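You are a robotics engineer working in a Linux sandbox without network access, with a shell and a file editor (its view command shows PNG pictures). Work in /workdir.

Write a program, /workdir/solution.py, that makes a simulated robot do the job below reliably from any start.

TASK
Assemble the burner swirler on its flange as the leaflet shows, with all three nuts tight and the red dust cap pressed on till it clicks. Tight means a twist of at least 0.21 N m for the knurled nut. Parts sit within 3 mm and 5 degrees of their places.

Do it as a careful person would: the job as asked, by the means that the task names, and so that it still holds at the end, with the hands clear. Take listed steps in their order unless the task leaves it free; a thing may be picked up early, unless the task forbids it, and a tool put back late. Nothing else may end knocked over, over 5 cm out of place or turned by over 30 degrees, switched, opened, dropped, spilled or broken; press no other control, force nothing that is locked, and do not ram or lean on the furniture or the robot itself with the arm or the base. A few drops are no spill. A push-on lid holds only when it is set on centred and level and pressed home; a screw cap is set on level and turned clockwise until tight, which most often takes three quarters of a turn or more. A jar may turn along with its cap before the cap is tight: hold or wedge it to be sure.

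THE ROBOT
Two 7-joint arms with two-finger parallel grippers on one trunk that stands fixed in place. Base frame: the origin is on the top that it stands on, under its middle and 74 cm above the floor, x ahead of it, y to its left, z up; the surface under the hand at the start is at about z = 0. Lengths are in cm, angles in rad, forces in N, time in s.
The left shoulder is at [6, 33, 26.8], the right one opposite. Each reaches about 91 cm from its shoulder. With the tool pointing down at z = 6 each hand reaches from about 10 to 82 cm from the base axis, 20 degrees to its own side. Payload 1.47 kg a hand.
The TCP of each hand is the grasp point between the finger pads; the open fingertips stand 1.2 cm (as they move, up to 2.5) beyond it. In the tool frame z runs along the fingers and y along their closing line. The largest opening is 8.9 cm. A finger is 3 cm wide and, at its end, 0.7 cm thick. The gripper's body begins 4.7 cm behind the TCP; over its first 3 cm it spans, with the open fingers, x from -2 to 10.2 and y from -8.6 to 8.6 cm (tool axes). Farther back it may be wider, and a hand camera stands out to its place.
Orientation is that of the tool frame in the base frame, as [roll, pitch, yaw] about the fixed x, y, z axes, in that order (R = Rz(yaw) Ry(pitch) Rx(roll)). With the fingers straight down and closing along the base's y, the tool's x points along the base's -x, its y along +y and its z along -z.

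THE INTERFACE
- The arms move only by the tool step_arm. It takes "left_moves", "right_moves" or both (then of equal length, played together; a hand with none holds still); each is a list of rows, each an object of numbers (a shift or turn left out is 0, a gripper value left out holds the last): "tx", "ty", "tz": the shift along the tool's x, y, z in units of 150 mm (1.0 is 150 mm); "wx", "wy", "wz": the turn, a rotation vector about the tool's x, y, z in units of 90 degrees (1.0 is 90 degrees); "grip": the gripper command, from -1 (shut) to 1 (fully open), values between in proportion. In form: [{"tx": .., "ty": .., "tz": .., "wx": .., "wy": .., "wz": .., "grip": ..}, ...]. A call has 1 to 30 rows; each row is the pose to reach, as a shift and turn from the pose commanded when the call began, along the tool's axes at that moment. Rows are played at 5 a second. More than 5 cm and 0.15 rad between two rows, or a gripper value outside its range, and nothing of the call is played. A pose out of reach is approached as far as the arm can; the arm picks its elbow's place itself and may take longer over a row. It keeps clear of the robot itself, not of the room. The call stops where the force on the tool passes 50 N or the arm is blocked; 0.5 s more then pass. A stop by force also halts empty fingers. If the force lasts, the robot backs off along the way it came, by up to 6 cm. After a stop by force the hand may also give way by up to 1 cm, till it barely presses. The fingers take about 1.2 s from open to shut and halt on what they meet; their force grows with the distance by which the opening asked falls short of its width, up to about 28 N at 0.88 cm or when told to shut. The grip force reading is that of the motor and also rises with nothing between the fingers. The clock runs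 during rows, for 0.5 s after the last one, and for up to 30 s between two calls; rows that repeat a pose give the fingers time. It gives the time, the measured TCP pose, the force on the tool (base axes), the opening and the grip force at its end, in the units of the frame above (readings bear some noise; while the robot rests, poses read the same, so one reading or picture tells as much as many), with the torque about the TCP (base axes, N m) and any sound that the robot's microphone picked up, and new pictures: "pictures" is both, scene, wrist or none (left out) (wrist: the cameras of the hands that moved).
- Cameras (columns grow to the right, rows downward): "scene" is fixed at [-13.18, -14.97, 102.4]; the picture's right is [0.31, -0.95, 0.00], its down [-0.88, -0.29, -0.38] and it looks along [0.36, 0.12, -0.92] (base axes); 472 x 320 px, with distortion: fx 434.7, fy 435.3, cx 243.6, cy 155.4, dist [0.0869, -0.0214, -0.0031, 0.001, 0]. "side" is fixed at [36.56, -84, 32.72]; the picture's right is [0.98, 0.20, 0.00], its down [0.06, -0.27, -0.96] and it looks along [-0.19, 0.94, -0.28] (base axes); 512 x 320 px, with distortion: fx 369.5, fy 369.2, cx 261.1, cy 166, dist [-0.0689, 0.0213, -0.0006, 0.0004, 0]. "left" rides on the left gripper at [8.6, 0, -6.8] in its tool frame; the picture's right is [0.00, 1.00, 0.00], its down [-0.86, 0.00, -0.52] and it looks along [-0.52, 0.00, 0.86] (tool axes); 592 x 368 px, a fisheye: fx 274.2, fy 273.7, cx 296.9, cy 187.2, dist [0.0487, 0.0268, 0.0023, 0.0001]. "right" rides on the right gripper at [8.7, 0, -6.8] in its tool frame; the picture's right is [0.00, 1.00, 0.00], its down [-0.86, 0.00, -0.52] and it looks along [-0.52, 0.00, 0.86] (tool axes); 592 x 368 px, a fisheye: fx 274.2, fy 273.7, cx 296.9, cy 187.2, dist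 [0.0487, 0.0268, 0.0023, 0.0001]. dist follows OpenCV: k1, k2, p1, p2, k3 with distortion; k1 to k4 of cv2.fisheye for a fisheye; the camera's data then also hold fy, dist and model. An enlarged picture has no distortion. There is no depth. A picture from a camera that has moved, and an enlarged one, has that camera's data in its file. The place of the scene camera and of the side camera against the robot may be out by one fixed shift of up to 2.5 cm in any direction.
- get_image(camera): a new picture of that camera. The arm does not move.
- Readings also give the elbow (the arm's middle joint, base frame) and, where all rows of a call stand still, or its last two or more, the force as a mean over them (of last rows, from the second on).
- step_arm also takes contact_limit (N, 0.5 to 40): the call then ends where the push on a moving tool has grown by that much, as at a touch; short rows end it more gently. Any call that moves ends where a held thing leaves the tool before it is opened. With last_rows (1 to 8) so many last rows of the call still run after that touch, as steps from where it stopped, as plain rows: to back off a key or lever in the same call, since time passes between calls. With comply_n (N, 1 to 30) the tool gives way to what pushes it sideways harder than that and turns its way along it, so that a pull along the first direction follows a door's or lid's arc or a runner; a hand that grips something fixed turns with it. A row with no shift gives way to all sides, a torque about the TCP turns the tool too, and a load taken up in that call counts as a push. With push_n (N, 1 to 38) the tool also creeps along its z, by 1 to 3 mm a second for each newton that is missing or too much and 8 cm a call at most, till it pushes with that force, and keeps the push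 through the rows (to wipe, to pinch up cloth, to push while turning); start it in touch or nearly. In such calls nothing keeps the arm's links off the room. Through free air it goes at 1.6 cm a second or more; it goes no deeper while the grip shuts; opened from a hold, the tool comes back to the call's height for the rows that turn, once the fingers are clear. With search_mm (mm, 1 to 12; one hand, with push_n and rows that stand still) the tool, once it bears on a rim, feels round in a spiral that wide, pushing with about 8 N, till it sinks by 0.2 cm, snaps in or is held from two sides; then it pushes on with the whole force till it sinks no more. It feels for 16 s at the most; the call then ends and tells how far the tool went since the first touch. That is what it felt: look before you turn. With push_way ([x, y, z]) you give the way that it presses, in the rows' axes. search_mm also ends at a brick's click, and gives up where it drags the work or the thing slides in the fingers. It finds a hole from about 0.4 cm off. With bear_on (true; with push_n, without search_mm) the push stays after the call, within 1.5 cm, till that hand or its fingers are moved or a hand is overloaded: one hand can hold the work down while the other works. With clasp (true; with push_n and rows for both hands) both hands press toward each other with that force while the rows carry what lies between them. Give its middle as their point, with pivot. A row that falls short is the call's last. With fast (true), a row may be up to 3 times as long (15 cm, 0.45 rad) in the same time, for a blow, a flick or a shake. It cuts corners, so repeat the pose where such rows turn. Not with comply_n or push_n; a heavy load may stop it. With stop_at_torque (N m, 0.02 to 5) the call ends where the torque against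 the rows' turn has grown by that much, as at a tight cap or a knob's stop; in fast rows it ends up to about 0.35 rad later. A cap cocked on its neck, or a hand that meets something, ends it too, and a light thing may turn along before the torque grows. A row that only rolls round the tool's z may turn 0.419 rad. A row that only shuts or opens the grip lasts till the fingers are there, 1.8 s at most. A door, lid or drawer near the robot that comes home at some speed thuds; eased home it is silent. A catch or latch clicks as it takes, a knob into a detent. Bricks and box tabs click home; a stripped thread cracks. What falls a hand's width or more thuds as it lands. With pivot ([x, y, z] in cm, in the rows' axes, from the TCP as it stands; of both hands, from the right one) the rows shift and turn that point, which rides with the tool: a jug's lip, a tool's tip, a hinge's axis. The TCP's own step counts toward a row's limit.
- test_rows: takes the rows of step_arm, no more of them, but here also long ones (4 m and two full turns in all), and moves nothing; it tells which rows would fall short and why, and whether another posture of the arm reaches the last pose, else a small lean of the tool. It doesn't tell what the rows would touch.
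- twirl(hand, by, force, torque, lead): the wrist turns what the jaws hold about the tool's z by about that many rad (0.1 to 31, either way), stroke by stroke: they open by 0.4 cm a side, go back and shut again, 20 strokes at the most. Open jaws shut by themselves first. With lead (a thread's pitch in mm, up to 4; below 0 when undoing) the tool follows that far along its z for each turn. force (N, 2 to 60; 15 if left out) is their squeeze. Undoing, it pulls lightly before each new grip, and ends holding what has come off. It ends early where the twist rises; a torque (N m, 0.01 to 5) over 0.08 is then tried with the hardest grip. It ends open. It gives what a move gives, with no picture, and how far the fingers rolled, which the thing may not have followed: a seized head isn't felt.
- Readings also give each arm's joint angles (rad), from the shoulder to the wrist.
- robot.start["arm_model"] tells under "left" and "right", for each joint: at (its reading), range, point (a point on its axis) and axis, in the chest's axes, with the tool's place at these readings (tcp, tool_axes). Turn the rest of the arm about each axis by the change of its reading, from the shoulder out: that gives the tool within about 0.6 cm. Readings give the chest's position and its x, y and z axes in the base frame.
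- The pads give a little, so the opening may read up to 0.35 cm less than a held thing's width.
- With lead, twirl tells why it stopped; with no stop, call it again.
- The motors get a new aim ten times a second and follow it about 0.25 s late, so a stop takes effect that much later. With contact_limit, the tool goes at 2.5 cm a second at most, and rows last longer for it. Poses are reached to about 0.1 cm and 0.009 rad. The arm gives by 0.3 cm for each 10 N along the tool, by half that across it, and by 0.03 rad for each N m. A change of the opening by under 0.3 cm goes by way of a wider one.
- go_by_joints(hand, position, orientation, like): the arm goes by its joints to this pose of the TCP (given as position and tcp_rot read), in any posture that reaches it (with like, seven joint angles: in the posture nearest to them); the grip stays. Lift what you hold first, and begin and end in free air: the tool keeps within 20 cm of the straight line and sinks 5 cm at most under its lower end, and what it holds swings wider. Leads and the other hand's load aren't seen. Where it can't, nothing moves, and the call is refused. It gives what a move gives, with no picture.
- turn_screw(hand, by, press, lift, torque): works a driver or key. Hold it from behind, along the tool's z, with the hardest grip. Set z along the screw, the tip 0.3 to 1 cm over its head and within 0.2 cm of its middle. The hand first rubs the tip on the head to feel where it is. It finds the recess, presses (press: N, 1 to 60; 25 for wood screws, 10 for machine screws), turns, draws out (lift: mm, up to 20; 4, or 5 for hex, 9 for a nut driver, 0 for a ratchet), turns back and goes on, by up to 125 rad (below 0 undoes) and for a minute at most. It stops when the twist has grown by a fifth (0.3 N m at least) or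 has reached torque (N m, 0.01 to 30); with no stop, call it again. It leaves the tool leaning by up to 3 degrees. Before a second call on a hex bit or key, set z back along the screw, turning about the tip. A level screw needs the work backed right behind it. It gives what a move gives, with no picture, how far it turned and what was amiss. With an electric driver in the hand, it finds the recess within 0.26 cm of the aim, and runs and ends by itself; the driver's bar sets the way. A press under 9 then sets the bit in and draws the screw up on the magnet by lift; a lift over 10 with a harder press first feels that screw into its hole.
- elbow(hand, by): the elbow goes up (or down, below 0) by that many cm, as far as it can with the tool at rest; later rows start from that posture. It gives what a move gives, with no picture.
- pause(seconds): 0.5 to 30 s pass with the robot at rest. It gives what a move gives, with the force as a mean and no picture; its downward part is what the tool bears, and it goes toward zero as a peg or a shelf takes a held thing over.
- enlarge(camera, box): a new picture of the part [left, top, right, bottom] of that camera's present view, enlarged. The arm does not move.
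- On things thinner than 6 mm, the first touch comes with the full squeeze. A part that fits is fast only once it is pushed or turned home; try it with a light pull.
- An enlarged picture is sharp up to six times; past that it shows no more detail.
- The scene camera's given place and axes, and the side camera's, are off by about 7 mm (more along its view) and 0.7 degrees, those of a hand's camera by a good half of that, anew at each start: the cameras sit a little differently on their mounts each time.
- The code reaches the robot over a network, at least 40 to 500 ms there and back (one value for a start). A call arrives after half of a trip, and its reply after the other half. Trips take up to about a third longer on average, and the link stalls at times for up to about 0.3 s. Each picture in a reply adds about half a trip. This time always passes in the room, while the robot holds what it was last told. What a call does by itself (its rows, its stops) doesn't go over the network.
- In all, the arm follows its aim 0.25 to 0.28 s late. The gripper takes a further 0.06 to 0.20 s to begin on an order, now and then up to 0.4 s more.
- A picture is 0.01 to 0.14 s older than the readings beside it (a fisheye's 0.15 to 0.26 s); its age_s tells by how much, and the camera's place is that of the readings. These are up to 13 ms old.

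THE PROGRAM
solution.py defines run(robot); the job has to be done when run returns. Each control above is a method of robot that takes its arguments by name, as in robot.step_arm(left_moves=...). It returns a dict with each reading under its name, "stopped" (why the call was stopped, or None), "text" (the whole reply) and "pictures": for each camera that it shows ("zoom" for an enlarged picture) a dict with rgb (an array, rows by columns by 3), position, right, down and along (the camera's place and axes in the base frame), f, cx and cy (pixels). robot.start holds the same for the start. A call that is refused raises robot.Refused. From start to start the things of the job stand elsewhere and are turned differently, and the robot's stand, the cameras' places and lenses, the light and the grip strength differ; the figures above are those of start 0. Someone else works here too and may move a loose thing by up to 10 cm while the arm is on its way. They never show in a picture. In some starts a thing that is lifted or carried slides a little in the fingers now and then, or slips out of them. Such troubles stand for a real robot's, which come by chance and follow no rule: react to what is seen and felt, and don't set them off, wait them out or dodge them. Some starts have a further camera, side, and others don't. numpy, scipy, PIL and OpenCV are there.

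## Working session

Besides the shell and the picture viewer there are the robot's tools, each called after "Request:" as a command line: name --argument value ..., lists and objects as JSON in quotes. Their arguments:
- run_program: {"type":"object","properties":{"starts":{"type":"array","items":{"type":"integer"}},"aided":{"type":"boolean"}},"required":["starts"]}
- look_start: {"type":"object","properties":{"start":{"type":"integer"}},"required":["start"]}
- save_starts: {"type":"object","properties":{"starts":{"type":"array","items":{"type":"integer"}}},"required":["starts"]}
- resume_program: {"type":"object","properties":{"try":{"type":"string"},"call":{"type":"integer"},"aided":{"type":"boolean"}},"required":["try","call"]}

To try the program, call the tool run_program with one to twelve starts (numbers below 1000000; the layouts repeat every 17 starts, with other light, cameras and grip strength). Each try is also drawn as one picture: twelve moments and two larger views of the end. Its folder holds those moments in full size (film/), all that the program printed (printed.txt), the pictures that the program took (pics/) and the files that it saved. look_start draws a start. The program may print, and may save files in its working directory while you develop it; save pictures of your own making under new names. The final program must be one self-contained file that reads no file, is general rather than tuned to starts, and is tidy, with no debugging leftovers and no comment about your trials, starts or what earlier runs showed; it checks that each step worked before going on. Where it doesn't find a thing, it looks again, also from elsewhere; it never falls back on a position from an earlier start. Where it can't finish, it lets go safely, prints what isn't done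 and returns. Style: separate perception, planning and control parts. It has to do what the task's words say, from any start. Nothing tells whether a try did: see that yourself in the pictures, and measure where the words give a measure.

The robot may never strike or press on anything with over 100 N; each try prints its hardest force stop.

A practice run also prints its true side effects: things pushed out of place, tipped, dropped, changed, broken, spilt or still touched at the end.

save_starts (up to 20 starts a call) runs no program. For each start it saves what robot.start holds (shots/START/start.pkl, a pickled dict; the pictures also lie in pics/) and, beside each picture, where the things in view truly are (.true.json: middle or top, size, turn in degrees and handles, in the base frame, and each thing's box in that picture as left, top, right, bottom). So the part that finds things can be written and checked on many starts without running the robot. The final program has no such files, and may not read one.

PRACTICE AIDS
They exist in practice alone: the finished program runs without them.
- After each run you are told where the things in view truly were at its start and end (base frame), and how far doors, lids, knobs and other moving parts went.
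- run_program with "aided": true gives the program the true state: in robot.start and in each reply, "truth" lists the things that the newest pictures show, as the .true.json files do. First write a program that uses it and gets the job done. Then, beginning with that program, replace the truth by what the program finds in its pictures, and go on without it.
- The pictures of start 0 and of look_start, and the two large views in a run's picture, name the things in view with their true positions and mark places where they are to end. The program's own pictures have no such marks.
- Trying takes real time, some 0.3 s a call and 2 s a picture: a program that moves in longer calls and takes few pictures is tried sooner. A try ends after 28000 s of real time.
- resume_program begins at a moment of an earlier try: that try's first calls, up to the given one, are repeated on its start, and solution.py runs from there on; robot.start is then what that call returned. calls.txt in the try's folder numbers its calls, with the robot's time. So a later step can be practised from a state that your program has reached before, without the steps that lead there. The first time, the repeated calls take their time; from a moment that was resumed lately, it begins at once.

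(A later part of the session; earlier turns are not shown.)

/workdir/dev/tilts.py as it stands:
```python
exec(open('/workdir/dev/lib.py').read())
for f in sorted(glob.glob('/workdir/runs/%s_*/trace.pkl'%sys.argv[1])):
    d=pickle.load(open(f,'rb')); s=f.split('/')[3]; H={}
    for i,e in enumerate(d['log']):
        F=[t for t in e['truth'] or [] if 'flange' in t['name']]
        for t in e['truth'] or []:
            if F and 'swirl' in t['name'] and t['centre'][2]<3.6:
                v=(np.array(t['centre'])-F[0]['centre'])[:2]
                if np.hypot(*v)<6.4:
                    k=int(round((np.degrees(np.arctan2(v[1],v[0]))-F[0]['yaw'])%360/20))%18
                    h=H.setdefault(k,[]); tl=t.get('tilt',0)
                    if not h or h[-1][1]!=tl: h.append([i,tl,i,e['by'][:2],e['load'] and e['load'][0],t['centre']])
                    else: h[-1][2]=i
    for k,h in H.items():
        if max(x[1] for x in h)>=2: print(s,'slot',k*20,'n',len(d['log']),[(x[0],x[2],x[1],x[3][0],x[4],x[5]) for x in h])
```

Request:
run_program --starts '[72,73,74,75,76,77,78,79,80,81,82,83]' --aided true

```text
start 72: the program ran to its end; ended at 1638 s after 979 calls; force stops 0; side effects: none; picture: runs/034_start72/film.png
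truly, at the start (base frame, cm): burner flange middle [27.1, 17.9, 3.5], turned -115.0 degrees; swirl vane middle [25.3, 49.2, 3.2], turned 6.0 degrees; swirl vane middle [25.7, 45.6, 3.2], turned 6.0 degrees; swirl vane middle [26.0, 42.0, 3.2], turned 6.0 degrees; swirl vane middle [26.4, 38.4, 3.2], turned 6.0 degrees; swirl vane middle [26.7, 34.9, 3.2], turned 6.0 degrees; swirl vane middle [20.1, 46.9, 3.2], turned 6.0 degrees; swirl vane middle [20.5, 43.3, 3.2], turned 6.0 degrees; swirl vane middle [20.8, 39.7, 3.2], turned 6.0 degrees; swirl vane middle [21.2, 36.1, 3.2], turned 6.0 degrees; hub cone middle [34.4, 34.0, 1.6], turned 179.0 degrees; fuel nozzle middle [19.1, 62.3, 1.6], turned 14.0 degrees; outlet cover middle [12.8, -15.1, 2.0], turned 178.0 degrees; copper seal ring middle [10.9, 58.4, 0.5], turned 14.0 degrees; knurled nut middle [20.9, -2.2, 0.8], turned -166.0 degrees; knurled nut middle [41.0, -19.3, 0.8], turned -33.0 degrees
truly, at the end (base frame, cm): burner flange middle [27.2, 18.0, 3.5], turned -115.0 degrees; swirl vane middle [23.5, 14.3, 3.0], turned -94.0 degrees; swirl vane middle [26.7, 12.8, 3.0], turned -53.0 degrees; swirl vane middle [30.2, 13.8, 3.0], turned -14.0 degrees; swirl vane middle [32.2, 16.7, 3.0], turned 26.0 degrees; swirl vane middle [29.3, 22.7, 3.0], turned -74.0 degrees; swirl vane middle [25.8, 23.0, 3.0], turned -34.0 degrees; swirl vane middle [22.9, 21.0, 3.0], turned 6.0 degrees; hub cone middle [27.2, 18.0, 2.6], turned 114.0 degrees; fuel nozzle middle [27.1, 18.0, 4.6], turned 3.0 degrees; outlet cover middle [28.2, 17.5, 6.9], turned -116.0 degrees; copper seal ring middle [27.2, 18.0, 5.9], turned -42.0 degrees; knurled nut middle [26.5, 26.0, 6.4], turned -138.0 degrees; knurled nut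 middle [20.6, 13.5, 6.4], turned -43.0 degrees; knurled nut middle [34.4, 14.6, 6.4], turned -176.0 degrees; red dust cap middle [27.3, 18.0, 8.6], turned -49.0 degrees
Trying again: the hub cone is gone from the fingers or its place.
calls 979 real 1789

start 73: the program ran to its end; ended at 2498 s after 1038 calls; force stops 0; side effects: none; picture: runs/034_start73/film.png
truly, at the start (base frame, cm): burner flange middle [31.2, 15.1, 3.5], turned 88.0 degrees; swirl vane middle [21.8, 49.0, 3.2], turned 25.0 degrees; swirl vane middle [23.3, 45.8, 3.2], turned 25.0 degrees; swirl vane middle [24.8, 42.5, 3.2], turned 25.0 degrees; swirl vane middle [26.3, 39.2, 3.2], turned 25.0 degrees; swirl vane middle [27.9, 36.0, 3.2], turned 25.0 degrees; swirl vane middle [17.7, 45.1, 3.2], turned 25.0 degrees; swirl vane middle [19.2, 41.9, 3.2], turned 25.0 degrees; swirl vane middle [20.7, 38.6, 3.2], turned 25.0 degrees; swirl vane middle [22.2, 35.3, 3.2], turned 25.0 degrees; hub cone middle [23.3, 60.0, 1.6], turned 63.0 degrees; fuel nozzle middle [44.1, 37.7, 1.6], turned -162.0 degrees; outlet cover middle [45.9, -10.0, 2.0], turned 59.0 degrees; copper seal ring middle [44.3, 55.7, 0.5], turned -173.0 degrees; knurled nut middle [21.7, -3.1, 0.8], turned 127.0 degrees; knurled nut middle [30.1, -34.8, 0.8], turned 23.0 degrees
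truly, at the end (base frame, cm): burner flange middle [31.2, 15.1, 3.5], turned 88.0 degrees; swirl vane middle [26.7, 17.8, 3.0], turned 9.0 degrees; swirl vane middle [26.1, 14.3, 3.0], turned 49.0 degrees; swirl vane middle [24.8, 42.5, 3.2], turned 25.0 degrees; swirl vane middle [25.9, 16.6, 2.6], turned -34.0 degrees; swirl vane middle [27.8, 11.2, 3.0], turned 89.0 degrees; swirl vane middle [17.7, 45.1, 3.2], turned 25.0 degrees; swirl vane middle [19.2, 41.9, 3.2], turned 25.0 degrees; swirl vane middle [20.7, 38.6, 3.2], turned 25.0 degrees; swirl vane middle [22.2, 35.3, 3.2], turned 25.0 degrees; hub cone middle [23.3, 60.0, 1.6], turned 63.0 degrees; fuel nozzle middle [44.1, 37.7, 1.6], turned -162.0 degrees; outlet cover middle [45.9, -10.0, 2.0], turned 59.0 degrees; copper seal ring middle [44.3, 55.7, 0.5], turned -173.0 degrees; knurled nut middle [21.7, -3.1, 0.8], turned 127.0 degrees; knurled nut middle [30.1, -34.8, 0.8], turned 23.0 degrees
Trying again: the vane is gone from the fingers or its place.
Trying again: the vane is gone from the fingers or its place.
Trying again: the vane is not where it was.
Trying again: the vane is not where it was.
Trying again: the vane is gone from the fingers or its place.
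Trying again: the vane is not where it was.
Trying again: the vane is gone from the fingers or its place.
Trying again: the vane is gone from the fingers or its place.
Trying again: the vane is gone from the fingers or its place.
Trying again: the vane is gone from the fingers or its place.
Trying again: the vane is not where it was.
Trying again: the vane is not where it was.
Trying again: the vane is gone from the fingers or its place.
Trying again: the vane is gone from the fingers or its place.
Trying again: the vane is not where it was.
Trying again: the vane is gone from the fingers or its place.
Trying again: the vane is gone from the fingers or its place.
Trying again: the vane is gone from the fingers or its place.
Trying again: the vane is gone from the fingers or its place.
Not done: a vane could not be fitted (the vane is gone from the fingers or its place). Still to be fitted: vane, hub cone, nozzle, cover, nut, copper ring, dust cap.
calls 1038 real 2967

start 74: the program ran to its end; ended at 1883 s after 1077 calls; force stops 0; side effects: none; picture: runs/034_start74/film.png
truly, at the start (base frame, cm): burner flange middle [36.8, 17.0, 3.5], turned -136.0 degrees; swirl vane middle [55.1, 40.4, 3.2], turned -53.0 degrees; swirl vane middle [52.3, 38.2, 3.2], turned -53.0 degrees; swirl vane middle [49.4, 36.0, 3.2], turned -53.0 degrees; swirl vane middle [46.5, 33.8, 3.2], turned -53.0 degrees; swirl vane middle [43.7, 31.6, 3.2], turned -53.0 degrees; swirl vane middle [50.4, 43.6, 3.2], turned -53.0 degrees; swirl vane middle [47.5, 41.4, 3.2], turned -53.0 degrees; swirl vane middle [44.7, 39.2, 3.2], turned -53.0 degrees; swirl vane middle [41.8, 37.0, 3.2], turned -53.0 degrees; hub cone middle [71.2, 30.3, 1.6], turned -66.0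 degrees; fuel nozzle middle [54.0, 53.7, 1.6], turned -18.0 degrees; outlet cover middle [23.0, -3.3, 2.0], turned 132.0 degrees; copper seal ring middle [57.4, 31.1, 0.5], turned 57.0 degrees; knurled nut middle [-7.3, -4.0, 0.8], turned -77.0 degrees; knurled nut middle [17.0, -26.2, 0.8], turned 110.0 degrees
truly, at the end (base frame, cm): burner flange middle [36.8, 17.0, 3.5], turned -136.0 degrees; swirl vane middle [34.6, 12.3, 3.0], turned -74.0 degrees; swirl vane middle [32.1, 14.8, 3.0], turned -115.0 degrees; swirl vane middle [38.1, 12.0, 3.0], turned -36.0 degrees; swirl vane middle [37.2, 22.2, 3.0], turned -55.0 degrees; swirl vane middle [41.9, 17.4, 3.0], turned -136.0 degrees; swirl vane middle [31.8, 18.3, 3.0], turned -156.0 degrees; swirl vane middle [33.8, 21.3, 3.0], turned -16.0 degrees; swirl vane middle [40.5, 20.6, 3.0], turned -96.0 degrees; swirl vane middle [41.0, 14.0, 3.0], turned -176.0 degrees; hub cone middle [36.8, 16.9, 2.6], turned -76.0 degrees; fuel nozzle middle [36.8, 16.9, 4.6], turned 107.0 degrees; outlet cover middle [35.7, 16.6, 6.9], turned 104.0 degrees; copper seal ring middle [36.7, 16.9, 5.9], turned 71.0 degrees; knurled nut middle [39.0, 24.7, 6.4], turned 111.0 degrees; knurled nut middle [29.0, 15.1, 6.4], turned 81.0 degrees
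Trying again: the nozzle is gone from the fingers or its place.
Trying again: the flange is not where it was.
Trying again: the flange is not where it was.
calls 1074 real 2131

start 75: the program ran to its end; ended at 1660 s after 976 calls; force stops 0; side effects: none; picture: runs/034_start75/film.png
truly, at the start (base frame, cm): burner flange middle [24.9, 17.0, 3.5], turned -94.0 degrees; swirl vane middle [22.5, 45.7, 3.2], turned 0.0 degrees; swirl vane middle [22.5, 42.1, 3.2], turned 0.0 degrees; swirl vane middle [22.5, 38.5, 3.2], turned 0.0 degrees; swirl vane middle [22.5, 34.9, 3.2], turned 0.0 degrees; swirl vane middle [22.5, 31.3, 3.2], turned 0.0 degrees; swirl vane middle [17.1, 43.9, 3.2], turned 0.0 degrees; swirl vane middle [17.1, 40.3, 3.2], turned 0.0 degrees; swirl vane middle [17.1, 36.7, 3.2], turned 0.0 degrees; swirl vane middle [17.1, 33.1, 3.2], turned 0.0 degrees; hub cone middle [27.0, 55.0, 1.6], turned 29.0 degrees; fuel nozzle middle [29.3, 63.6, 1.6], turned 154.0 degrees; outlet cover middle [22.4, -9.5, 2.0], turned 171.0 degrees; copper seal ring middle [19.4, 53.2, 0.5], turned 22.0 degrees; knurled nut middle [14.9, -26.9, 0.8], turned 1.0 degrees; knurled nut middle [9.4, -19.7, 0.8], turned -82.0 degrees
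truly, at the end (base frame, cm): burner flange middle [24.8, 17.0, 3.5], turned -94.0 degrees; swirl vane middle [20.1, 14.7, 3.0], turned -113.0 degrees; swirl vane middle [22.8, 12.3, 3.0], turned -73.0 degrees; swirl vane middle [26.3, 12.1, 3.0], turned -33.0 degrees; swirl vane middle [29.9, 17.6, 3.0], turned 47.0 degrees; swirl vane middle [29.2, 14.2, 3.0], turned 8.0 degrees; swirl vane middle [28.4, 20.8, 3.0], turned -93.0 degrees; swirl vane middle [25.1, 22.2, 3.0], turned -54.0 degrees; swirl vane middle [19.8, 18.2, 3.0], turned 27.0 degrees; swirl vane middle [21.7, 21.2, 3.0], turned 167.0 degrees; hub cone middle [24.8, 17.0, 2.6], turned -49.0 degrees; fuel nozzle middle [24.8, 17.0, 4.6], turned 76.0 degrees; outlet cover middle [24.1, 16.1, 6.9], turned 146.0 degrees; copper seal ring middle [24.7, 17.0, 5.9], turned -146.0 degrees; knurled nut middle [21.3, 24.2, 6.4], turned 125.0 degrees; knurled nut middle [20.3, 10.4, 6.4], turned -163.0 degrees
calls 976 real 1887

start 76: the program ran to its end; ended at 1850 s after 964 calls; force stops 0; side effects: none; picture: runs/034_start76/film.png
truly, at the start (base frame, cm): burner flange middle [38.4, 13.5, 3.5], turned -45.0 degrees; swirl vane middle [58.0, 32.4, 3.2], turned -75.0 degrees; swirl vane middle [54.5, 31.5, 3.2], turned -75.0 degrees; swirl vane middle [51.1, 30.6, 3.2], turned -75.0 degrees; swirl vane middle [47.6, 29.7, 3.2], turned -75.0 degrees; swirl vane middle [44.1, 28.7, 3.2], turned -75.0 degrees; swirl vane middle [54.9, 37.2, 3.2], turned -75.0 degrees; swirl vane middle [51.4, 36.3, 3.2], turned -75.0 degrees; swirl vane middle [47.9, 35.3, 3.2], turned -75.0 degrees; swirl vane middle [44.5, 34.4, 3.2], turned -75.0 degrees; hub cone middle [53.7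, 60.8, 1.6], turned -127.0 degrees; fuel nozzle middle [33.0, 26.9, 1.6], turned -11.0 degrees; outlet cover middle [23.1, -3.1, 2.0], turned -158.0 degrees; copper seal ring middle [38.6, 49.9, 0.5], turned 149.0 degrees; knurled nut middle [-1.2, 14.7, 0.8], turned -53.0 degrees; knurled nut middle [14.0, 24.7, 0.8], turned 139.0 degrees
truly, at the end (base frame, cm): burner flange middle [38.4, 13.5, 3.5], turned -46.0 degrees; swirl vane middle [34.1, 10.5, 3.0], turned 74.0 degrees; swirl vane middle [41.3, 17.8, 3.0], turned -86.0 degrees; swirl vane middle [43.1, 11.4, 3.0], turned -166.0 degrees; swirl vane middle [33.2, 14.0, 3.0], turned -146.0 degrees; swirl vane middle [40.6, 8.8, 3.0], turned -26.0 degrees; swirl vane middle [37.9, 18.7, 3.0], turned -46.0 degrees; swirl vane middle [43.4, 14.9, 3.0], turned -126.0 degrees; hub cone middle [38.4, 13.5, 2.6], turned -165.0 degrees; fuel nozzle middle [38.4, 13.5, 4.6], turned -4.0 degrees; outlet cover middle [38.6, 12.4, 6.9], turned -166.0 degrees; copper seal ring middle [38.4, 13.5, 5.9], turned -47.0 degrees; knurled nut middle [40.3, 5.8, 6.4], turned -152.0 degrees; knurled nut middle [44.1, 19.1, 6.4], turned 166.0 degrees; knurled nut middle [30.7, 15.7, 6.4], turned 152.0 degrees; red dust cap middle [38.3, 13.5, 8.6], turned -103.0 degrees
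Trying again: the flange is not where it was.
calls 964 real 1986

start 77: the program ran to its end; ended at 2171 s after 1018 calls; force stops 0; side effects: none; picture: runs/034_start77/film.png
truly, at the start (base frame, cm): burner flange middle [30.4, 20.7, 3.5], turned -88.0 degrees; swirl vane middle [38.1, 50.1, 3.2], turned -6.0 degrees; swirl vane middle [37.7, 46.5, 3.2], turned -6.0 degrees; swirl vane middle [37.3, 43.0, 3.2], turned -6.0 degrees; swirl vane middle [36.9, 39.4, 3.2], turned -6.0 degrees; swirl vane middle [36.5, 35.8, 3.2], turned -6.0 degrees; swirl vane middle [32.6, 48.9, 3.2], turned -6.0 degrees; swirl vane middle [32.2, 45.3, 3.2], turned -6.0 degrees; swirl vane middle [31.8, 41.8, 3.2], turned -6.0 degrees; swirl vane middle [31.4, 38.2, 3.2], turned -6.0 degrees; hub cone middle [13.6, 65.7, 1.6], turned -25.0 degrees; fuel nozzle middle [35.6, 59.0, 1.6], turned -65.0 degrees; outlet cover middle [20.5, -1.7, 2.0], turned -160.0 degrees; copper seal ring middle [22.4, 70.1, 0.5], turned -86.0 degrees; knurled nut middle [21.8, -30.2, 0.8], turned 21.0 degrees; knurled nut middle [41.7, 2.3, 0.8], turned 54.0 degrees
truly, at the end (base frame, cm): burner flange middle [30.3, 20.7, 3.5], turned -88.0 degrees; swirl vane middle [38.4, 50.4, 3.2], turned -7.0 degrees; swirl vane middle [28.8, 15.8, 3.0], turned -67.0 degrees; swirl vane middle [30.0, 25.9, 3.0], turned 134.0 degrees; swirl vane middle [26.8, 24.5, 3.0], turned 174.0 degrees; swirl vane middle [25.9, 17.9, 3.0], turned -106.0 degrees; swirl vane middle [25.2, 21.4, 3.0], turned -146.0 degrees; swirl vane middle [39.6, -19.1, 0.3], turned 0.0 degrees; swirl vane middle [39.7, -23.1, 0.3], turned 0.0 degrees; swirl vane middle [31.5, 38.5, 3.2], turned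 -7.0 degrees; hub cone middle [13.6, 65.7, 1.6], turned -25.0 degrees; fuel nozzle middle [35.6, 59.0, 1.6], turned -65.0 degrees; outlet cover middle [20.5, -1.7, 2.0], turned -160.0 degrees; copper seal ring middle [22.4, 70.1, 0.5], turned -86.0 degrees; knurled nut middle [21.8, -30.2, 0.8], turned 21.0 degrees; knurled nut middle [41.7, 2.3, 0.8], turned 54.0 degrees
Trying again: the vane is gone from the fingers or its place.
Trying again: the vane is gone from the fingers or its place.
Trying again: the vane is gone from the fingers or its place.
Trying again: the vane is gone from the fingers or its place.
Trying again: the vane is not where it was.
Trying again: the vane is gone from the fingers or its place.
Trying again: the vane is gone from the fingers or its place.
Trying again: the vane is gone from the fingers or its place.
Trying again: the vane is gone from the fingers or its place.
Trying again: the vane is not where it was.
Trying again: the vane is gone from the fingers or its place.
Trying again: the vane is gone from the fingers or its place.
Trying again: the vane is not where it was.
Trying again: the vane is gone from the fingers or its place.
Trying again: the vane is gone from the fingers or its place.
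Trying again: the vane is not where it was.
Trying again: the vane is gone from the fingers or its place.
Trying again: the vane is gone from the fingers or its place.
Trying again: the vane is gone from the fingers or its place.
Not done: a vane could not be fitted. Still to be fitted: vane, hub cone, nozzle, cover, nut, copper ring, dust cap.
calls 1018 real 2738

start 78: the program ran to its end; ended at 1748 s after 997 calls; force stops 0; side effects: none; picture: runs/034_start78/film.png
truly, at the start (base frame, cm): burner flange middle [37.1, 15.8, 3.5], turned 49.0 degrees; swirl vane middle [63.5, 29.5, 3.2], turned -60.0 degrees; swirl vane middle [60.4, 27.7, 3.2], turned -60.0 degrees; swirl vane middle [57.3, 25.9, 3.2], turned -60.0 degrees; swirl vane middle [54.1, 24.1, 3.2], turned -60.0 degrees; swirl vane middle [51.0, 22.3, 3.2], turned -60.0 degrees; swirl vane middle [59.2, 33.3, 3.2], turned -60.0 degrees; swirl vane middle [56.1, 31.5, 3.2], turned -60.0 degrees; swirl vane middle [53.0, 29.7, 3.2], turned -60.0 degrees; swirl vane middle [49.9, 27.9, 3.2], turned -60.0 degrees; hub cone middle [37.0, 41.7, 1.6], turned 51.0 degrees; fuel nozzle middle [68.4, 36.9, 1.6], turned 112.0 degrees; outlet cover middle [20.7, 2.0, 2.0], turned -134.0 degrees; copper seal ring middle [61.9, 48.6, 0.5], turned -126.0 degrees; knurled nut middle [7.6, -15.4, 0.8], turned -36.0 degrees; knurled nut middle [15.3, -14.0, 0.8], turned 84.0 degrees
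truly, at the end (base frame, cm): burner flange middle [37.0, 15.8, 3.5], turned 48.0 degrees; swirl vane middle [42.1, 14.8, 3.0], turned 30.0 degrees; swirl vane middle [40.3, 11.8, 3.0], turned -11.0 degrees; swirl vane middle [33.6, 11.9, 3.0], turned -91.0 degrees; swirl vane middle [32.5, 18.5, 3.0], turned -170.0 degrees; swirl vane middle [41.6, 18.3, 3.0], turned -111.0 degrees; swirl vane middle [37.0, 10.6, 3.0], turned -50.0 degrees; swirl vane middle [35.3, 20.8, 3.0], turned -31.0 degrees; swirl vane middle [31.9, 15.0, 3.0], turned -131.0 degrees; swirl vane middle [38.9, 20.7, 3.0], turned -71.0 degrees; hub cone middle [37.0, 15.8, 2.6], turned -8.0 degrees; fuel nozzle middle [37.0, 15.8, 4.6], turned 49.0 degrees; outlet cover middle [38.0, 16.3, 6.9], turned -72.0 degrees; copper seal ring middle [37.0, 15.9, 5.9], turned -146.0 degrees; knurled nut middle [31.0, 21.2, 6.4], turned 12.0 degrees; knurled nut middle [35.4, 8.0, 6.4], turned 119.0 degrees
calls 997 real 1894

start 79: the program ran to its end; ended at 1568 s after 898 calls; force stops 0; side effects: none; picture: runs/034_start79/film.png
truly, at the start (base frame, cm): burner flange middle [34.2, 16.8, 3.5], turned -135.0 degrees; swirl vane middle [59.8, 38.3, 3.2], turned -64.0 degrees; swirl vane middle [56.6, 36.8, 3.2], turned -64.0 degrees; swirl vane middle [53.4, 35.2, 3.2], turned -64.0 degrees; swirl vane middle [50.1, 33.6, 3.2], turned -64.0 degrees; swirl vane middle [46.9, 32.1, 3.2], turned -64.0 degrees; swirl vane middle [55.9, 42.4, 3.2], turned -64.0 degrees; swirl vane middle [52.6, 40.8, 3.2], turned -64.0 degrees; swirl vane middle [49.4, 39.3, 3.2], turned -64.0 degrees; swirl vane middle [46.2, 37.7, 3.2], turned -64.0 degrees; hub cone middle [45.0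, 48.1, 1.6], turned -128.0 degrees; fuel nozzle middle [28.3, 33.5, 1.6], turned 157.0 degrees; outlet cover middle [21.1, -1.6, 2.0], turned -149.0 degrees; copper seal ring middle [67.1, 61.6, 0.5], turned -145.0 degrees; knurled nut middle [10.7, -12.2, 0.8], turned 102.0 degrees; knurled nut middle [-3.7, -15.9, 0.8], turned 166.0 degrees
truly, at the end (base frame, cm): burner flange middle [34.2, 16.7, 3.5], turned -135.0 degrees; swirl vane middle [38.5, 13.8, 3.0], turned 6.0 degrees; swirl vane middle [35.6, 11.7, 3.0], turned -34.0 degrees; swirl vane middle [29.1, 18.0, 3.0], turned -153.0 degrees; swirl vane middle [37.8, 20.5, 3.0], turned -94.0 degrees; swirl vane middle [31.2, 21.0, 3.0], turned 166.0 degrees; swirl vane middle [29.5, 14.5, 3.0], turned -113.0 degrees; swirl vane middle [32.0, 12.0, 3.0], turned -73.0 degrees; swirl vane middle [39.4, 17.2, 3.0], turned -134.0 degrees; swirl vane middle [34.6, 21.9, 3.0], turned -55.0 degrees; hub cone middle [34.2, 16.7, 2.6], turned 160.0 degrees; fuel nozzle middle [34.3, 16.7, 4.6], turned -144.0 degrees; outlet cover middle [35.0, 15.9, 6.9], turned -135.0 degrees; copper seal ring middle [34.2, 16.7, 5.9], turned -130.0 degrees; knurled nut middle [36.3, 24.5, 6.4], turned 86.0 degrees; knurled nut middle [26.4, 14.7, 6.4], turned -112.0 degrees
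calls 898 real 1708

start 80: the program ran to its end; ended at 1680 s after 1058 calls; force stops 0; side effects: none; picture: runs/034_start80/film.png
truly, at the start (base frame, cm): burner flange middle [24.3, 10.1, 3.5], turned 20.0 degrees; swirl vane middle [21.8, 44.6, 3.2], turned 12.0 degrees; swirl vane middle [22.6, 41.0, 3.2], turned 12.0 degrees; swirl vane middle [23.3, 37.5, 3.2], turned 12.0 degrees; swirl vane middle [24.1, 34.0, 3.2], turned 12.0 degrees; swirl vane middle [24.9, 30.5, 3.2], turned 12.0 degrees; swirl vane middle [16.9, 41.7, 3.2], turned 12.0 degrees; swirl vane middle [17.7, 38.1, 3.2], turned 12.0 degrees; swirl vane middle [18.4, 34.6, 3.2], turned 12.0 degrees; swirl vane middle [19.2, 31.1, 3.2], turned 12.0 degrees; hub cone middle [26.3, 61.7, 1.6], turned -175.0 degrees; fuel nozzle middle [34.0, 26.1, 1.6], turned 117.0 degrees; outlet cover middle [38.9, -31.5, 2.0], turned -148.0 degrees; copper seal ring middle [34.6, 55.0, 0.5], turned 33.0 degrees; knurled nut middle [20.5, -34.3, 0.8], turned -147.0 degrees; knurled nut middle [28.3, -11.5, 0.8], turned 28.0 degrees
truly, at the end (base frame, cm): burner flange middle [24.3, 10.1, 3.5], turned 20.0 degrees; swirl vane middle [25.3, 5.0, 3.0], turned -39.0 degrees; swirl vane middle [28.4, 6.8, 3.0], turned 1.0 degrees; swirl vane middle [29.5, 10.2, 3.0], turned 41.0 degrees; swirl vane middle [21.8, 5.6, 3.0], turned -79.0 degrees; swirl vane middle [19.5, 8.3, 3.0], turned 60.0 degrees; swirl vane middle [28.3, 13.5, 3.0], turned -99.0 degrees; swirl vane middle [21.6, 14.6, 3.0], turned -20.0 degrees; swirl vane middle [19.4, 11.8, 3.0], turned -159.0 degrees; swirl vane middle [25.1, 15.3, 3.0], turned -59.0 degrees; hub cone middle [24.3, 10.1, 2.6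], turned -170.0 degrees; fuel nozzle middle [24.3, 10.1, 4.6], turned 100.0 degrees; outlet cover middle [25.4, 10.0, 6.9], turned -100.0 degrees; copper seal ring middle [24.3, 10.1, 5.9], turned -97.0 degrees; knurled nut middle [21.6, 17.6, 6.4], turned 71.0 degrees; knurled nut middle [32.2, 8.7, 6.4], turned 19.0 degrees
Trying again: the vane is gone from the fingers or its place.
Trying again: the nut is gone from the fingers or its place.
calls 1056 real 1985

start 81: the program ran to its end; ended at 1412 s after 936 calls; force stops 0; side effects: none; picture: runs/034_start81/film.png
truly, at the start (base frame, cm): burner flange middle [35.2, 16.1, 3.5], turned -133.0 degrees; swirl vane middle [50.6, 40.4, 3.2], turned -50.0 degrees; swirl vane middle [47.8, 38.1, 3.2], turned -50.0 degrees; swirl vane middle [45.1, 35.8, 3.2], turned -50.0 degrees; swirl vane middle [42.3, 33.5, 3.2], turned -50.0 degrees; swirl vane middle [39.6, 31.1, 3.2], turned -50.0 degrees; swirl vane middle [45.7, 43.4, 3.2], turned -50.0 degrees; swirl vane middle [42.9, 41.1, 3.2], turned -50.0 degrees; swirl vane middle [40.2, 38.8, 3.2], turned -50.0 degrees; swirl vane middle [37.4, 36.4, 3.2], turned -50.0 degrees; hub cone middle [63.2, 23.8, 1.6], turned -4.0 degrees; fuel nozzle middle [50.5, 53.7, 1.6], turned 90.0 degrees; outlet cover middle [21.8, -1.2, 2.0], turned 44.0 degrees; copper seal ring middle [74.1, 27.5, 0.5], turned -81.0 degrees; knurled nut middle [9.8, -12.1, 0.8], turned 21.0 degrees; knurled nut middle [13.3, -15.9, 0.8], turned 116.0 degrees
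truly, at the end (base frame, cm): burner flange middle [35.2, 16.1, 3.5], turned -133.0 degrees; swirl vane middle [30.6, 13.7, 3.0], turned -112.0 degrees; swirl vane middle [39.6, 13.3, 3.0], turned -172.0 degrees; swirl vane middle [36.8, 11.2, 3.0], turned -32.0 degrees; swirl vane middle [30.1, 17.2, 3.0], turned -152.0 degrees; swirl vane middle [32.0, 20.3, 3.0], turned 168.0 degrees; swirl vane middle [40.3, 16.8, 3.0], turned -132.0 degrees; swirl vane middle [33.2, 11.3, 3.0], turned -73.0 degrees; swirl vane middle [38.7, 19.9, 3.0], turned 87.0 degrees; swirl vane middle [35.4, 21.3, 3.0], turned -52.0 degrees; hub cone middle [35.2, 16.1, 2.6], turned 44.0 degrees; fuel nozzle middle [35.2, 16.0, 4.6], turned 10.0 degrees; outlet cover middle [35.4, 17.2, 6.9], turned -13.0 degrees; copper seal ring middle [35.1, 16.1, 5.9], turned -27.0 degrees; knurled nut middle [27.5, 13.8, 6.4], turned 85.0 degrees; knurled nut middle [37.0, 23.9, 6.4], turned -163.0 degrees
calls 936 real 1623

start 82: the program ran to its end; ended at 1410 s after 966 calls; force stops 0; side effects: none; picture: runs/034_start82/film.png
truly, at the start (base frame, cm): burner flange middle [25.9, 21.5, 3.5], turned -85.0 degrees; swirl vane middle [25.3, 50.2, 3.2], turned 4.0 degrees; swirl vane middle [25.5, 46.6, 3.2], turned 4.0 degrees; swirl vane middle [25.8, 43.0, 3.2], turned 4.0 degrees; swirl vane middle [26.0, 39.4, 3.2], turned 4.0 degrees; swirl vane middle [26.2, 35.8, 3.2], turned 4.0 degrees; swirl vane middle [20.0, 48.1, 3.2], turned 4.0 degrees; swirl vane middle [20.2, 44.5, 3.2], turned 4.0 degrees; swirl vane middle [20.5, 40.9, 3.2], turned 4.0 degrees; swirl vane middle [20.7, 37.3, 3.2], turned 4.0 degrees; hub cone middle [36.9, 56.6, 1.6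], turned 51.0 degrees; fuel nozzle middle [35.9, 36.9, 1.6], turned 145.0 degrees; outlet cover middle [16.5, -0.4, 2.0], turned 163.0 degrees; copper seal ring middle [6.5, 46.3, 0.5], turned 63.0 degrees; knurled nut middle [39.2, -6.9, 0.8], turned -52.0 degrees; knurled nut middle [48.3, -12.1, 0.8], turned 68.0 degrees
truly, at the end (base frame, cm): burner flange middle [26.0, 21.5, 3.5], turned -86.0 degrees; swirl vane middle [25.5, 26.7, 3.0], turned -45.0 degrees; swirl vane middle [22.3, 25.2, 3.0], turned -5.0 degrees; swirl vane middle [20.8, 22.0, 3.0], turned 35.0 degrees; swirl vane middle [21.7, 18.5, 3.0], turned -104.0 degrees; swirl vane middle [24.7, 16.4, 3.0], turned -64.0 degrees; swirl vane middle [28.2, 16.8, 3.0], turned -25.0 degrees; swirl vane middle [30.7, 19.3, 3.0], turned 16.0 degrees; swirl vane middle [30.9, 22.9, 3.0], turned 56.0 degrees; swirl vane middle [28.9, 25.8, 3.0], turned -84.0 degrees; hub cone middle [26.0, 21.5, 2.6], turned -27.0 degrees; fuel nozzle middle [26.0, 21.5, 4.6], turned 114.0 degrees; outlet cover middle [25.5, 20.6, 6.9], turned 154.0 degrees; copper seal ring middle [26.0, 21.6, 5.9], turned -79.0 degrees; knurled nut middle [33.9, 22.1, 6.4], turned -46.0 degrees; knurled nut middle [21.4, 28.1, 6.4], turned 173.0 degrees
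Trying again: the copper ring is gone from the fingers or its place.
calls 966 real 1663

start 83: the program ran to its end; ended at 1497 s after 970 calls; force stops 0; side effects: none; picture: runs/034_start83/film.png
truly, at the start (base frame, cm): burner flange middle [35.2, 16.2, 3.5], turned -74.0 degrees; swirl vane middle [40.3, 47.0, 3.2], turned -16.0 degrees; swirl vane middle [39.3, 43.5, 3.2], turned -16.0 degrees; swirl vane middle [38.4, 40.1, 3.2], turned -16.0 degrees; swirl vane middle [37.4, 36.6, 3.2], turned -16.0 degrees; swirl vane middle [36.4, 33.1, 3.2], turned -16.0 degrees; swirl vane middle [34.6, 46.7, 3.2], turned -16.0 degrees; swirl vane middle [33.6, 43.3, 3.2], turned -16.0 degrees; swirl vane middle [32.7, 39.8, 3.2], turned -16.0 degrees; swirl vane middle [31.7, 36.3, 3.2], turned -16.0 degrees; hub cone middle [23.2, 52.8, 1.6], turned 40.0 degrees; fuel nozzle middle [40.4, 59.6, 1.6], turned 179.0 degrees; outlet cover middle [19.1, -7.4, 2.0], turned 97.0 degrees; copper seal ring middle [32.1, 59.2, 0.5], turned -84.0 degrees; knurled nut middle [16.6, 11.7, 0.8], turned -52.0 degrees; knurled nut middle [47.1, -20.3, 0.8], turned 122.0 degrees
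truly, at the end (base frame, cm): burner flange middle [35.2, 16.3, 3.5], turned -74.0 degrees; swirl vane middle [40.3, 15.1, 3.0], turned 27.0 degrees; swirl vane middle [33.8, 21.2, 3.0], turned -33.0 degrees; swirl vane middle [30.9, 19.1, 3.0], turned 7.0 degrees; swirl vane middle [30.1, 15.7, 3.0], turned -133.0 degrees; swirl vane middle [34.9, 11.0, 3.0], turned -53.0 degrees; swirl vane middle [31.6, 12.5, 3.0], turned -93.0 degrees; swirl vane middle [38.3, 12.1, 3.0], turned -14.0 degrees; swirl vane middle [39.9, 18.6, 3.0], turned -115.0 degrees; swirl vane middle [37.3, 21.1, 3.0], turned -74.0 degrees; hub cone middle [35.2, 16.2, 2.6], turned -75.0 degrees; fuel nozzle middle [35.3, 16.2, 4.6], turned 113.0 degrees; outlet cover middle [34.9, 15.2, 6.9], turned 166.0 degrees; copper seal ring middle [35.1, 16.3, 5.9], turned -39.0 degrees; knurled nut middle [29.5, 21.9, 6.4], turned -47.0 degrees; knurled nut middle [42.9, 18.4, 6.4], turned 142.0 degrees
calls 970 real 1813
```

```bash
cd /workdir; python3 dev/tilts.py 034 | cut -c1-220 | head -20; echo '#### 73'; grep "EXAMINED\|FAILED\|HEARD\|SEARCH\|FOUND\|== \|NOT HOME\|shut\|come_down by" runs/034_start73/trace.txt | cut -c1-150 | sed -n '8,120p'
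```

```text
034_start73 slot 60 n 277 [(35, 47, 0, 'check_seated', None, [26.8, 17.8, 3.0]), (48, 99, 9, 'views_round', None, [26.7, 18.1, 3.0]), (100, 147, 11, 'views_round', None, [26.7, 18.1, 3.1]), (148, 236, 9, 'views_round', N
034_start73 slot 80 n 277 [(48, 276, 90, 'views_round', None, [26.0, 17.1, 2.6])]
034_start80 slot 140 n 183 [(92, 182, 180, 'check_seated', None, [19.4, 11.7, 3.0])]
034_start83 slot 300 n 157 [(50, 85, 9, 'check_seated', None, [31.9, 12.4, 3.0]), (86, 156, 0, 'views_round', None, [31.6, 12.4, 3.0])]
#### 73
 317.7   come_down by -2.96 limit 5 -> ok [27.91 36.03  5.62] F [-0.9 -0.3  0.1]
 319.3   shut 0.48 26.0
 342.8 == vane: left at [26.36 39.2   1.2 ] lean 0 pitch 0 heading 25 cost 3.6 call 190
 358.1   come_down by -3.06 limit 5 -> ok [26.38 39.2   5.62] F [ 0.9 -1.1  0.6]
 359.6   shut 0.49 26.3
 364.6 HEARD thud go_by_joints call 204
 364.6 FAILED-RAISED the vane is gone from the fingers or its place ['__init__', 'check_loads', 'swing', 'follow_route']
 366.0   SEARCH vane [31.39 10.69 13.84] call 205
 408.2   EXAMINED vane #[52, 53, 54, 55] near [31.11  9.9   3.  ] q=0.74 at [30.29  9.11  1.15] lean 87 truth [27.7 11.2  3. ] 0
 450.9   EXAMINED vane #[56, 57, 58, 59] near [50.6 13.5  2. ] q=0.50 at [53.42 14.45  2.77] lean 75 truth [27.7 11.2  3. ] 0
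 486.8   EXAMINED vane #[60, 61, 62, 63] near [51.3 17.   2. ] q=0.51 at [52.23 15.1   2.95] lean 45 truth [27.7 11.2  3. ] 0
 520.9   EXAMINED vane #[64, 65, 66, 67] near [26.8 18.4  4.4] q=0.84 at [26.94 18.47  3.  ] lean 11 truth [26.7 18.1  3. ] 9
 520.9   FOUND vane [26.94 18.47  3.  ]
 520.9 == vane NONE
 520.9 == regrasp vane: left at [27.3  18.52  1.04] lean 11 pitch 18 heading 102 w 3.2 cost 2.1 call 270
 566.8   come_down by -2.80 limit 5 -> stop [26.14 18.15  7.26] F [ 0.3 -0.2 -0.3]
 569.9 FAILED-RAISED the vane is gone from the fingers or its place ['__init__', 'take', 'fetch', 'fit_one']
 570.8   SEARCH vane [26.96 18.55  3.  ] call 281
 612.2   EXAMINED vane #[74, 75, 76, 77] near [24.7 17.   2.8] q=0.98 at [25.98 17.05  2.54] lean 90 truth [26.  17.1  2.6] 90
 612.2   FOUND vane [25.98 17.05  2.54]
 612.2 == vane NONE
 612.2 == regrasp vane: left at [27.97 17.31  2.54] lean 90 pitch -20 heading 0 w 0.5 cost 1.8 call 306
 654.2 FAILED-RAISED the vane is not where it was ['__init__', 'sight', 'come_down', 'take']
 656.5   SEARCH vane [25.89 17.4   2.54] call 314
 698.7   EXAMINED vane #[84, 85, 86, 87] near [24.7 17.   2.8] q=0.96 at [26.01 17.06  2.56] lean 90 truth [26.  17.1  2.6] 90
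 698.7   FOUND vane [26.01 17.06  2.56]
 698.7 == vane NONE
 698.7 == regrasp vane: left at [27.99 17.32  2.56] lean 90 pitch -20 heading 0 w 0.5 cost 1.9 call 339
 739.6 FAILED-RAISED the vane is not where it was ['__init__', 'sight', 'come_down', 'take']
 741.9   SEARCH vane [25.93 17.43  2.56] call 347
 785.0   EXAMINED vane #[94, 95, 96, 97] near [24.7 17.   2.8] q=0.96 at [26.02 17.06  2.56] lean 90 truth [26.  17.1  2.6] 90
 785.0   FOUND vane [26.02 17.06  2.56]
 785.0 == vane NONE
 785.0 == regrasp vane: left at [28.   17.33  2.56] lean 90 pitch -20 heading 0 w 0.5 cost 2.0 call 372
 835.8   come_down by -2.58 limit 5 -> ok [28.05 18.94  5.41] F [-0.4 -0.2  0.2]
 841.6   shut 1.07 28.2
 844.9 FAILED-RAISED the vane is gone from the fingers or its place ['__init__', 'take', 'fetch', 'fit_one']
 846.3   SEARCH vane [26.03 17.29  2.56] call 388
 890.3   EXAMINED vane #[104, 105, 106, 107] near [24.7 17.7  4.4] q=0.98 at [25.99 17.14  2.54] lean 90 truth [26.  17.1  2.6] 90
 890.3   FOUND vane [25.99 17.14  2.54]
 890.3 == vane NONE
 890.3 == regrasp vane: left at [27.96 17.49  2.54] lean 90 pitch -20 heading 3 w 0.5 cost 1.9 call 414
 932.5 FAILED-RAISED the vane is not where it was ['__init__', 'sight', 'come_down', 'take']
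 934.7   SEARCH vane [25.93 17.44  2.54] call 422
 976.3   EXAMINED vane #[114, 115, 116, 117] near [24.7 17.7  4.4] q=0.78 at [26.39 18.43  3.28] lean 86 truth [26.7 18.1  3.1] 11
1013.1   EXAMINED vane #[118, 119, 120, 121] near [28.2 19.1  2. ] q=0.71 at [26.54 18.43  3.12] lean 89 truth [26.7 18.1  3.1] 11
1050.0   EXAMINED vane #[122, 123, 124, 125] near [50.6 14.2  2. ] q=0.49 at [53.37 14.31  2.86] lean 82 truth [27.7 11.2  3. ] 0
1082.4   EXAMINED vane #[126, 127, 128, 129] near [28.9 12.1  1.2] q=0.55 at [25.93 14.76  1.84] lean 87 truth [26.  14.4  3. ] 0
1116.0   EXAMINED vane #[130, 131, 132, 133] near [49.9 17.7  2. ] q=0.49 at [51.66 15.38  3.25] lean 85 truth [27.7 11.2  3. ] 0
1185.5   EXAMINED vane #[142, 143, 144, 145] near [24.7 17.   2.8] q=0.95 at [25.97 17.13  2.56] lean 90 truth [26.  17.1  2.6] 90
1185.5   FOUND vane [25.97 17.13  2.56]
1185.5 == vane NONE
1185.5 == regrasp vane: right at [24.   16.79  2.56] lean 90 pitch -20 heading 3 w 0.5 cost 2.1 call 537
1234.7   come_down by -2.92 limit 5 -> ok [28.33 18.36  5.14] F [-0.1  1.1  2.1]
1240.5   shut 1.12 28.3
1244.6 FAILED-RAISED the vane is gone from the fingers or its place ['__init__', 'take', 'fetch', 'fit_one']
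1246.0   SEARCH vane [26.22 17.16  2.56] call 552
1292.6   EXAMINED vane #[152, 153, 154, 155] near [24.7 17.7  4.4] q=0.98 at [25.93 17.09  2.53] lean 90 truth [25.9 17.1  2.6] 90
1292.6   FOUND vane [25.93 17.09  2.53]
1292.6 == vane NONE
1292.6 == regrasp vane: left at [27.9  17.41  2.53] lean 90 pitch -20 heading 2 w 0.5 cost 1.9 call 577
1338.7   come_down by -2.64 limit 5 -> ok [27.28 18.42  5.24] F [-0.2  0.5 -0.1]
1344.5   shut 1.16 28.0
1348.2 FAILED-RAISED the vane is gone from the fingers or its place ['__init__', 'take', 'fetch', 'fit_one']
1349.6   SEARCH vane [25.36 16.99  2.53] call 591
1393.6   EXAMINED vane #[162, 163, 164, 165] near [24.7 17.   3.6] q=0.97 at [25.93 17.12  2.54] lean 90 truth [25.9 17.1  2.6] 90
1393.6   FOUND vane [25.93 17.12  2.54]
1393.6 == vane NONE
1393.6 == regrasp vane: left at [27.9  17.44  2.54] lean 90 pitch -20 heading 3 w 0.5 cost 2.0 call 616
1440.4   come_down by -2.67 limit 5 -> stop [27.31 19.97  7.33] F [ 0.5 -0.7  0.8]
1443.5 FAILED-RAISED the vane is gone from the fingers or its place ['__init__', 'take', 'fetch', 'fit_one']
1444.7   SEARCH vane [25.34 17.55  2.54] call 630
1487.8   EXAMINED vane #[172, 173, 174, 175] near [24.7 17.   2.8] q=0.96 at [25.93 17.11  2.54] lean 90 truth [25.9 17.1  2.6] 90
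1487.8   FOUND vane [25.93 17.11  2.54]
1487.8 == vane NONE
1487.8 == regrasp vane: left at [23.95 16.79  2.54] lean 90 pitch -20 heading 3 w 0.5 cost 2.0 call 655
1533.2   come_down by -2.54 limit 5 -> ok [28.19 18.29  5.4 ] F [ 0.   0.3 -0.4]
1539.0   shut 1.12 27.8
1543.2 FAILED-RAISED the vane is gone from the fingers or its place ['__init__', 'take', 'fetch', 'fit_one']
1544.5   SEARCH vane [26.11 17.1   2.54] call 667
1587.3   EXAMINED vane #[182, 183, 184, 185] near [24.7 17.   2.8] q=0.96 at [25.98 17.12  2.54] lean 90 truth [26.  17.1  2.6] 90
1587.3   FOUND vane [25.98 17.12  2.54]
1587.3 == vane NONE
1587.3 == regrasp vane: right at [27.96 17.42  2.54] lean 90 pitch -20 heading 2 w 0.5 cost 2.1 call 692
1625.8 FAILED-RAISED the vane is not where it was ['__init__', 'sight', 'come_down', 'take']
1628.4   SEARCH vane [25.98 17.12  2.54] call 698
1674.5   EXAMINED vane #[191, 192, 193, 194] near [24.7 17.   2.8] q=0.95 at [26.   17.14  2.54] lean 90 truth [26.  17.1  2.6] 90
1674.5   FOUND vane [26.   17.14  2.54]
1674.5 == vane NONE
1674.5 == regrasp vane: right at [27.98 17.45  2.54] lean 90 pitch -20 heading 3 w 0.5 cost 2.3 call 723
1718.9 FAILED-RAISED the vane is not where it was ['__init__', 'sight', 'come_down', 'take']
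1721.1   SEARCH vane [25.79 17.51  2.54] call 733
1768.4   EXAMINED vane #[201, 202, 203, 204] near [24.7 17.   2.8] q=0.97 at [25.97 17.11  2.51] lean 90 truth [26.  17.1  2.6] 90
1768.4   FOUND vane [25.97 17.11  2.51]
1768.4 == vane NONE
1768.4 == regrasp vane: right at [27.95 17.42  2.51] lean 90 pitch -20 heading 2 w 0.5 cost 2.3 call 759
1815.6   come_down by -2.64 limit 5 -> ok [27.9  18.35  5.21] F [-0.1 -0.8 -0.7]
1821.4   shut 1.1 27.5
1825.7 FAILED-RAISED the vane is gone from the fingers or its place ['__init__', 'take', 'fetch', 'fit_one']
1827.1   SEARCH vane [25.87 17.06  2.51] call 775
1873.2   EXAMINED vane #[211, 212, 213, 214] near [24.7 17.   2.8] q=0.94 at [25.99 17.11  2.55] lean 89 truth [26.  17.1  2.6] 90
1873.2   FOUND vane [25.99 17.11  2.55]
1873.2 == vane NONE
1873.2 == regrasp vane: left at [24.01 16.83  2.55] lean 90 pitch -35 heading -4 w 0.5 cost 1.7 call 800
1920.4   come_down by -2.79 limit 5 -> ok [28.91 18.3   5.18] F [1.8 0.8 2.1]
1926.2   shut 1.12 28.4
1930.5 FAILED-RAISED the vane is gone from the fingers or its place ['__init__', 'take', 'fetch', 'fit_one']
1931.8   SEARCH vane [25.87 17.03  2.55] call 814
1975.4   EXAMINED vane #[221, 222, 223, 224] near [24.7 17.   2.8] q=0.97 at [25.92 17.07  2.56] lean 90 truth [25.9 17.1  2.6] 90
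1975.4   FOUND vane [25.92 17.07  2.56]
1975.4 == vane NONE
1975.4 == regrasp vane: left at [27.9  17.39  2.56] lean 90 pitch -20 heading 3 w 0.5 cost 2.7 call 839
2016.6 FAILED-RAISED the vane is not where it was ['__init__', 'sight', 'come_down', 'take']
```

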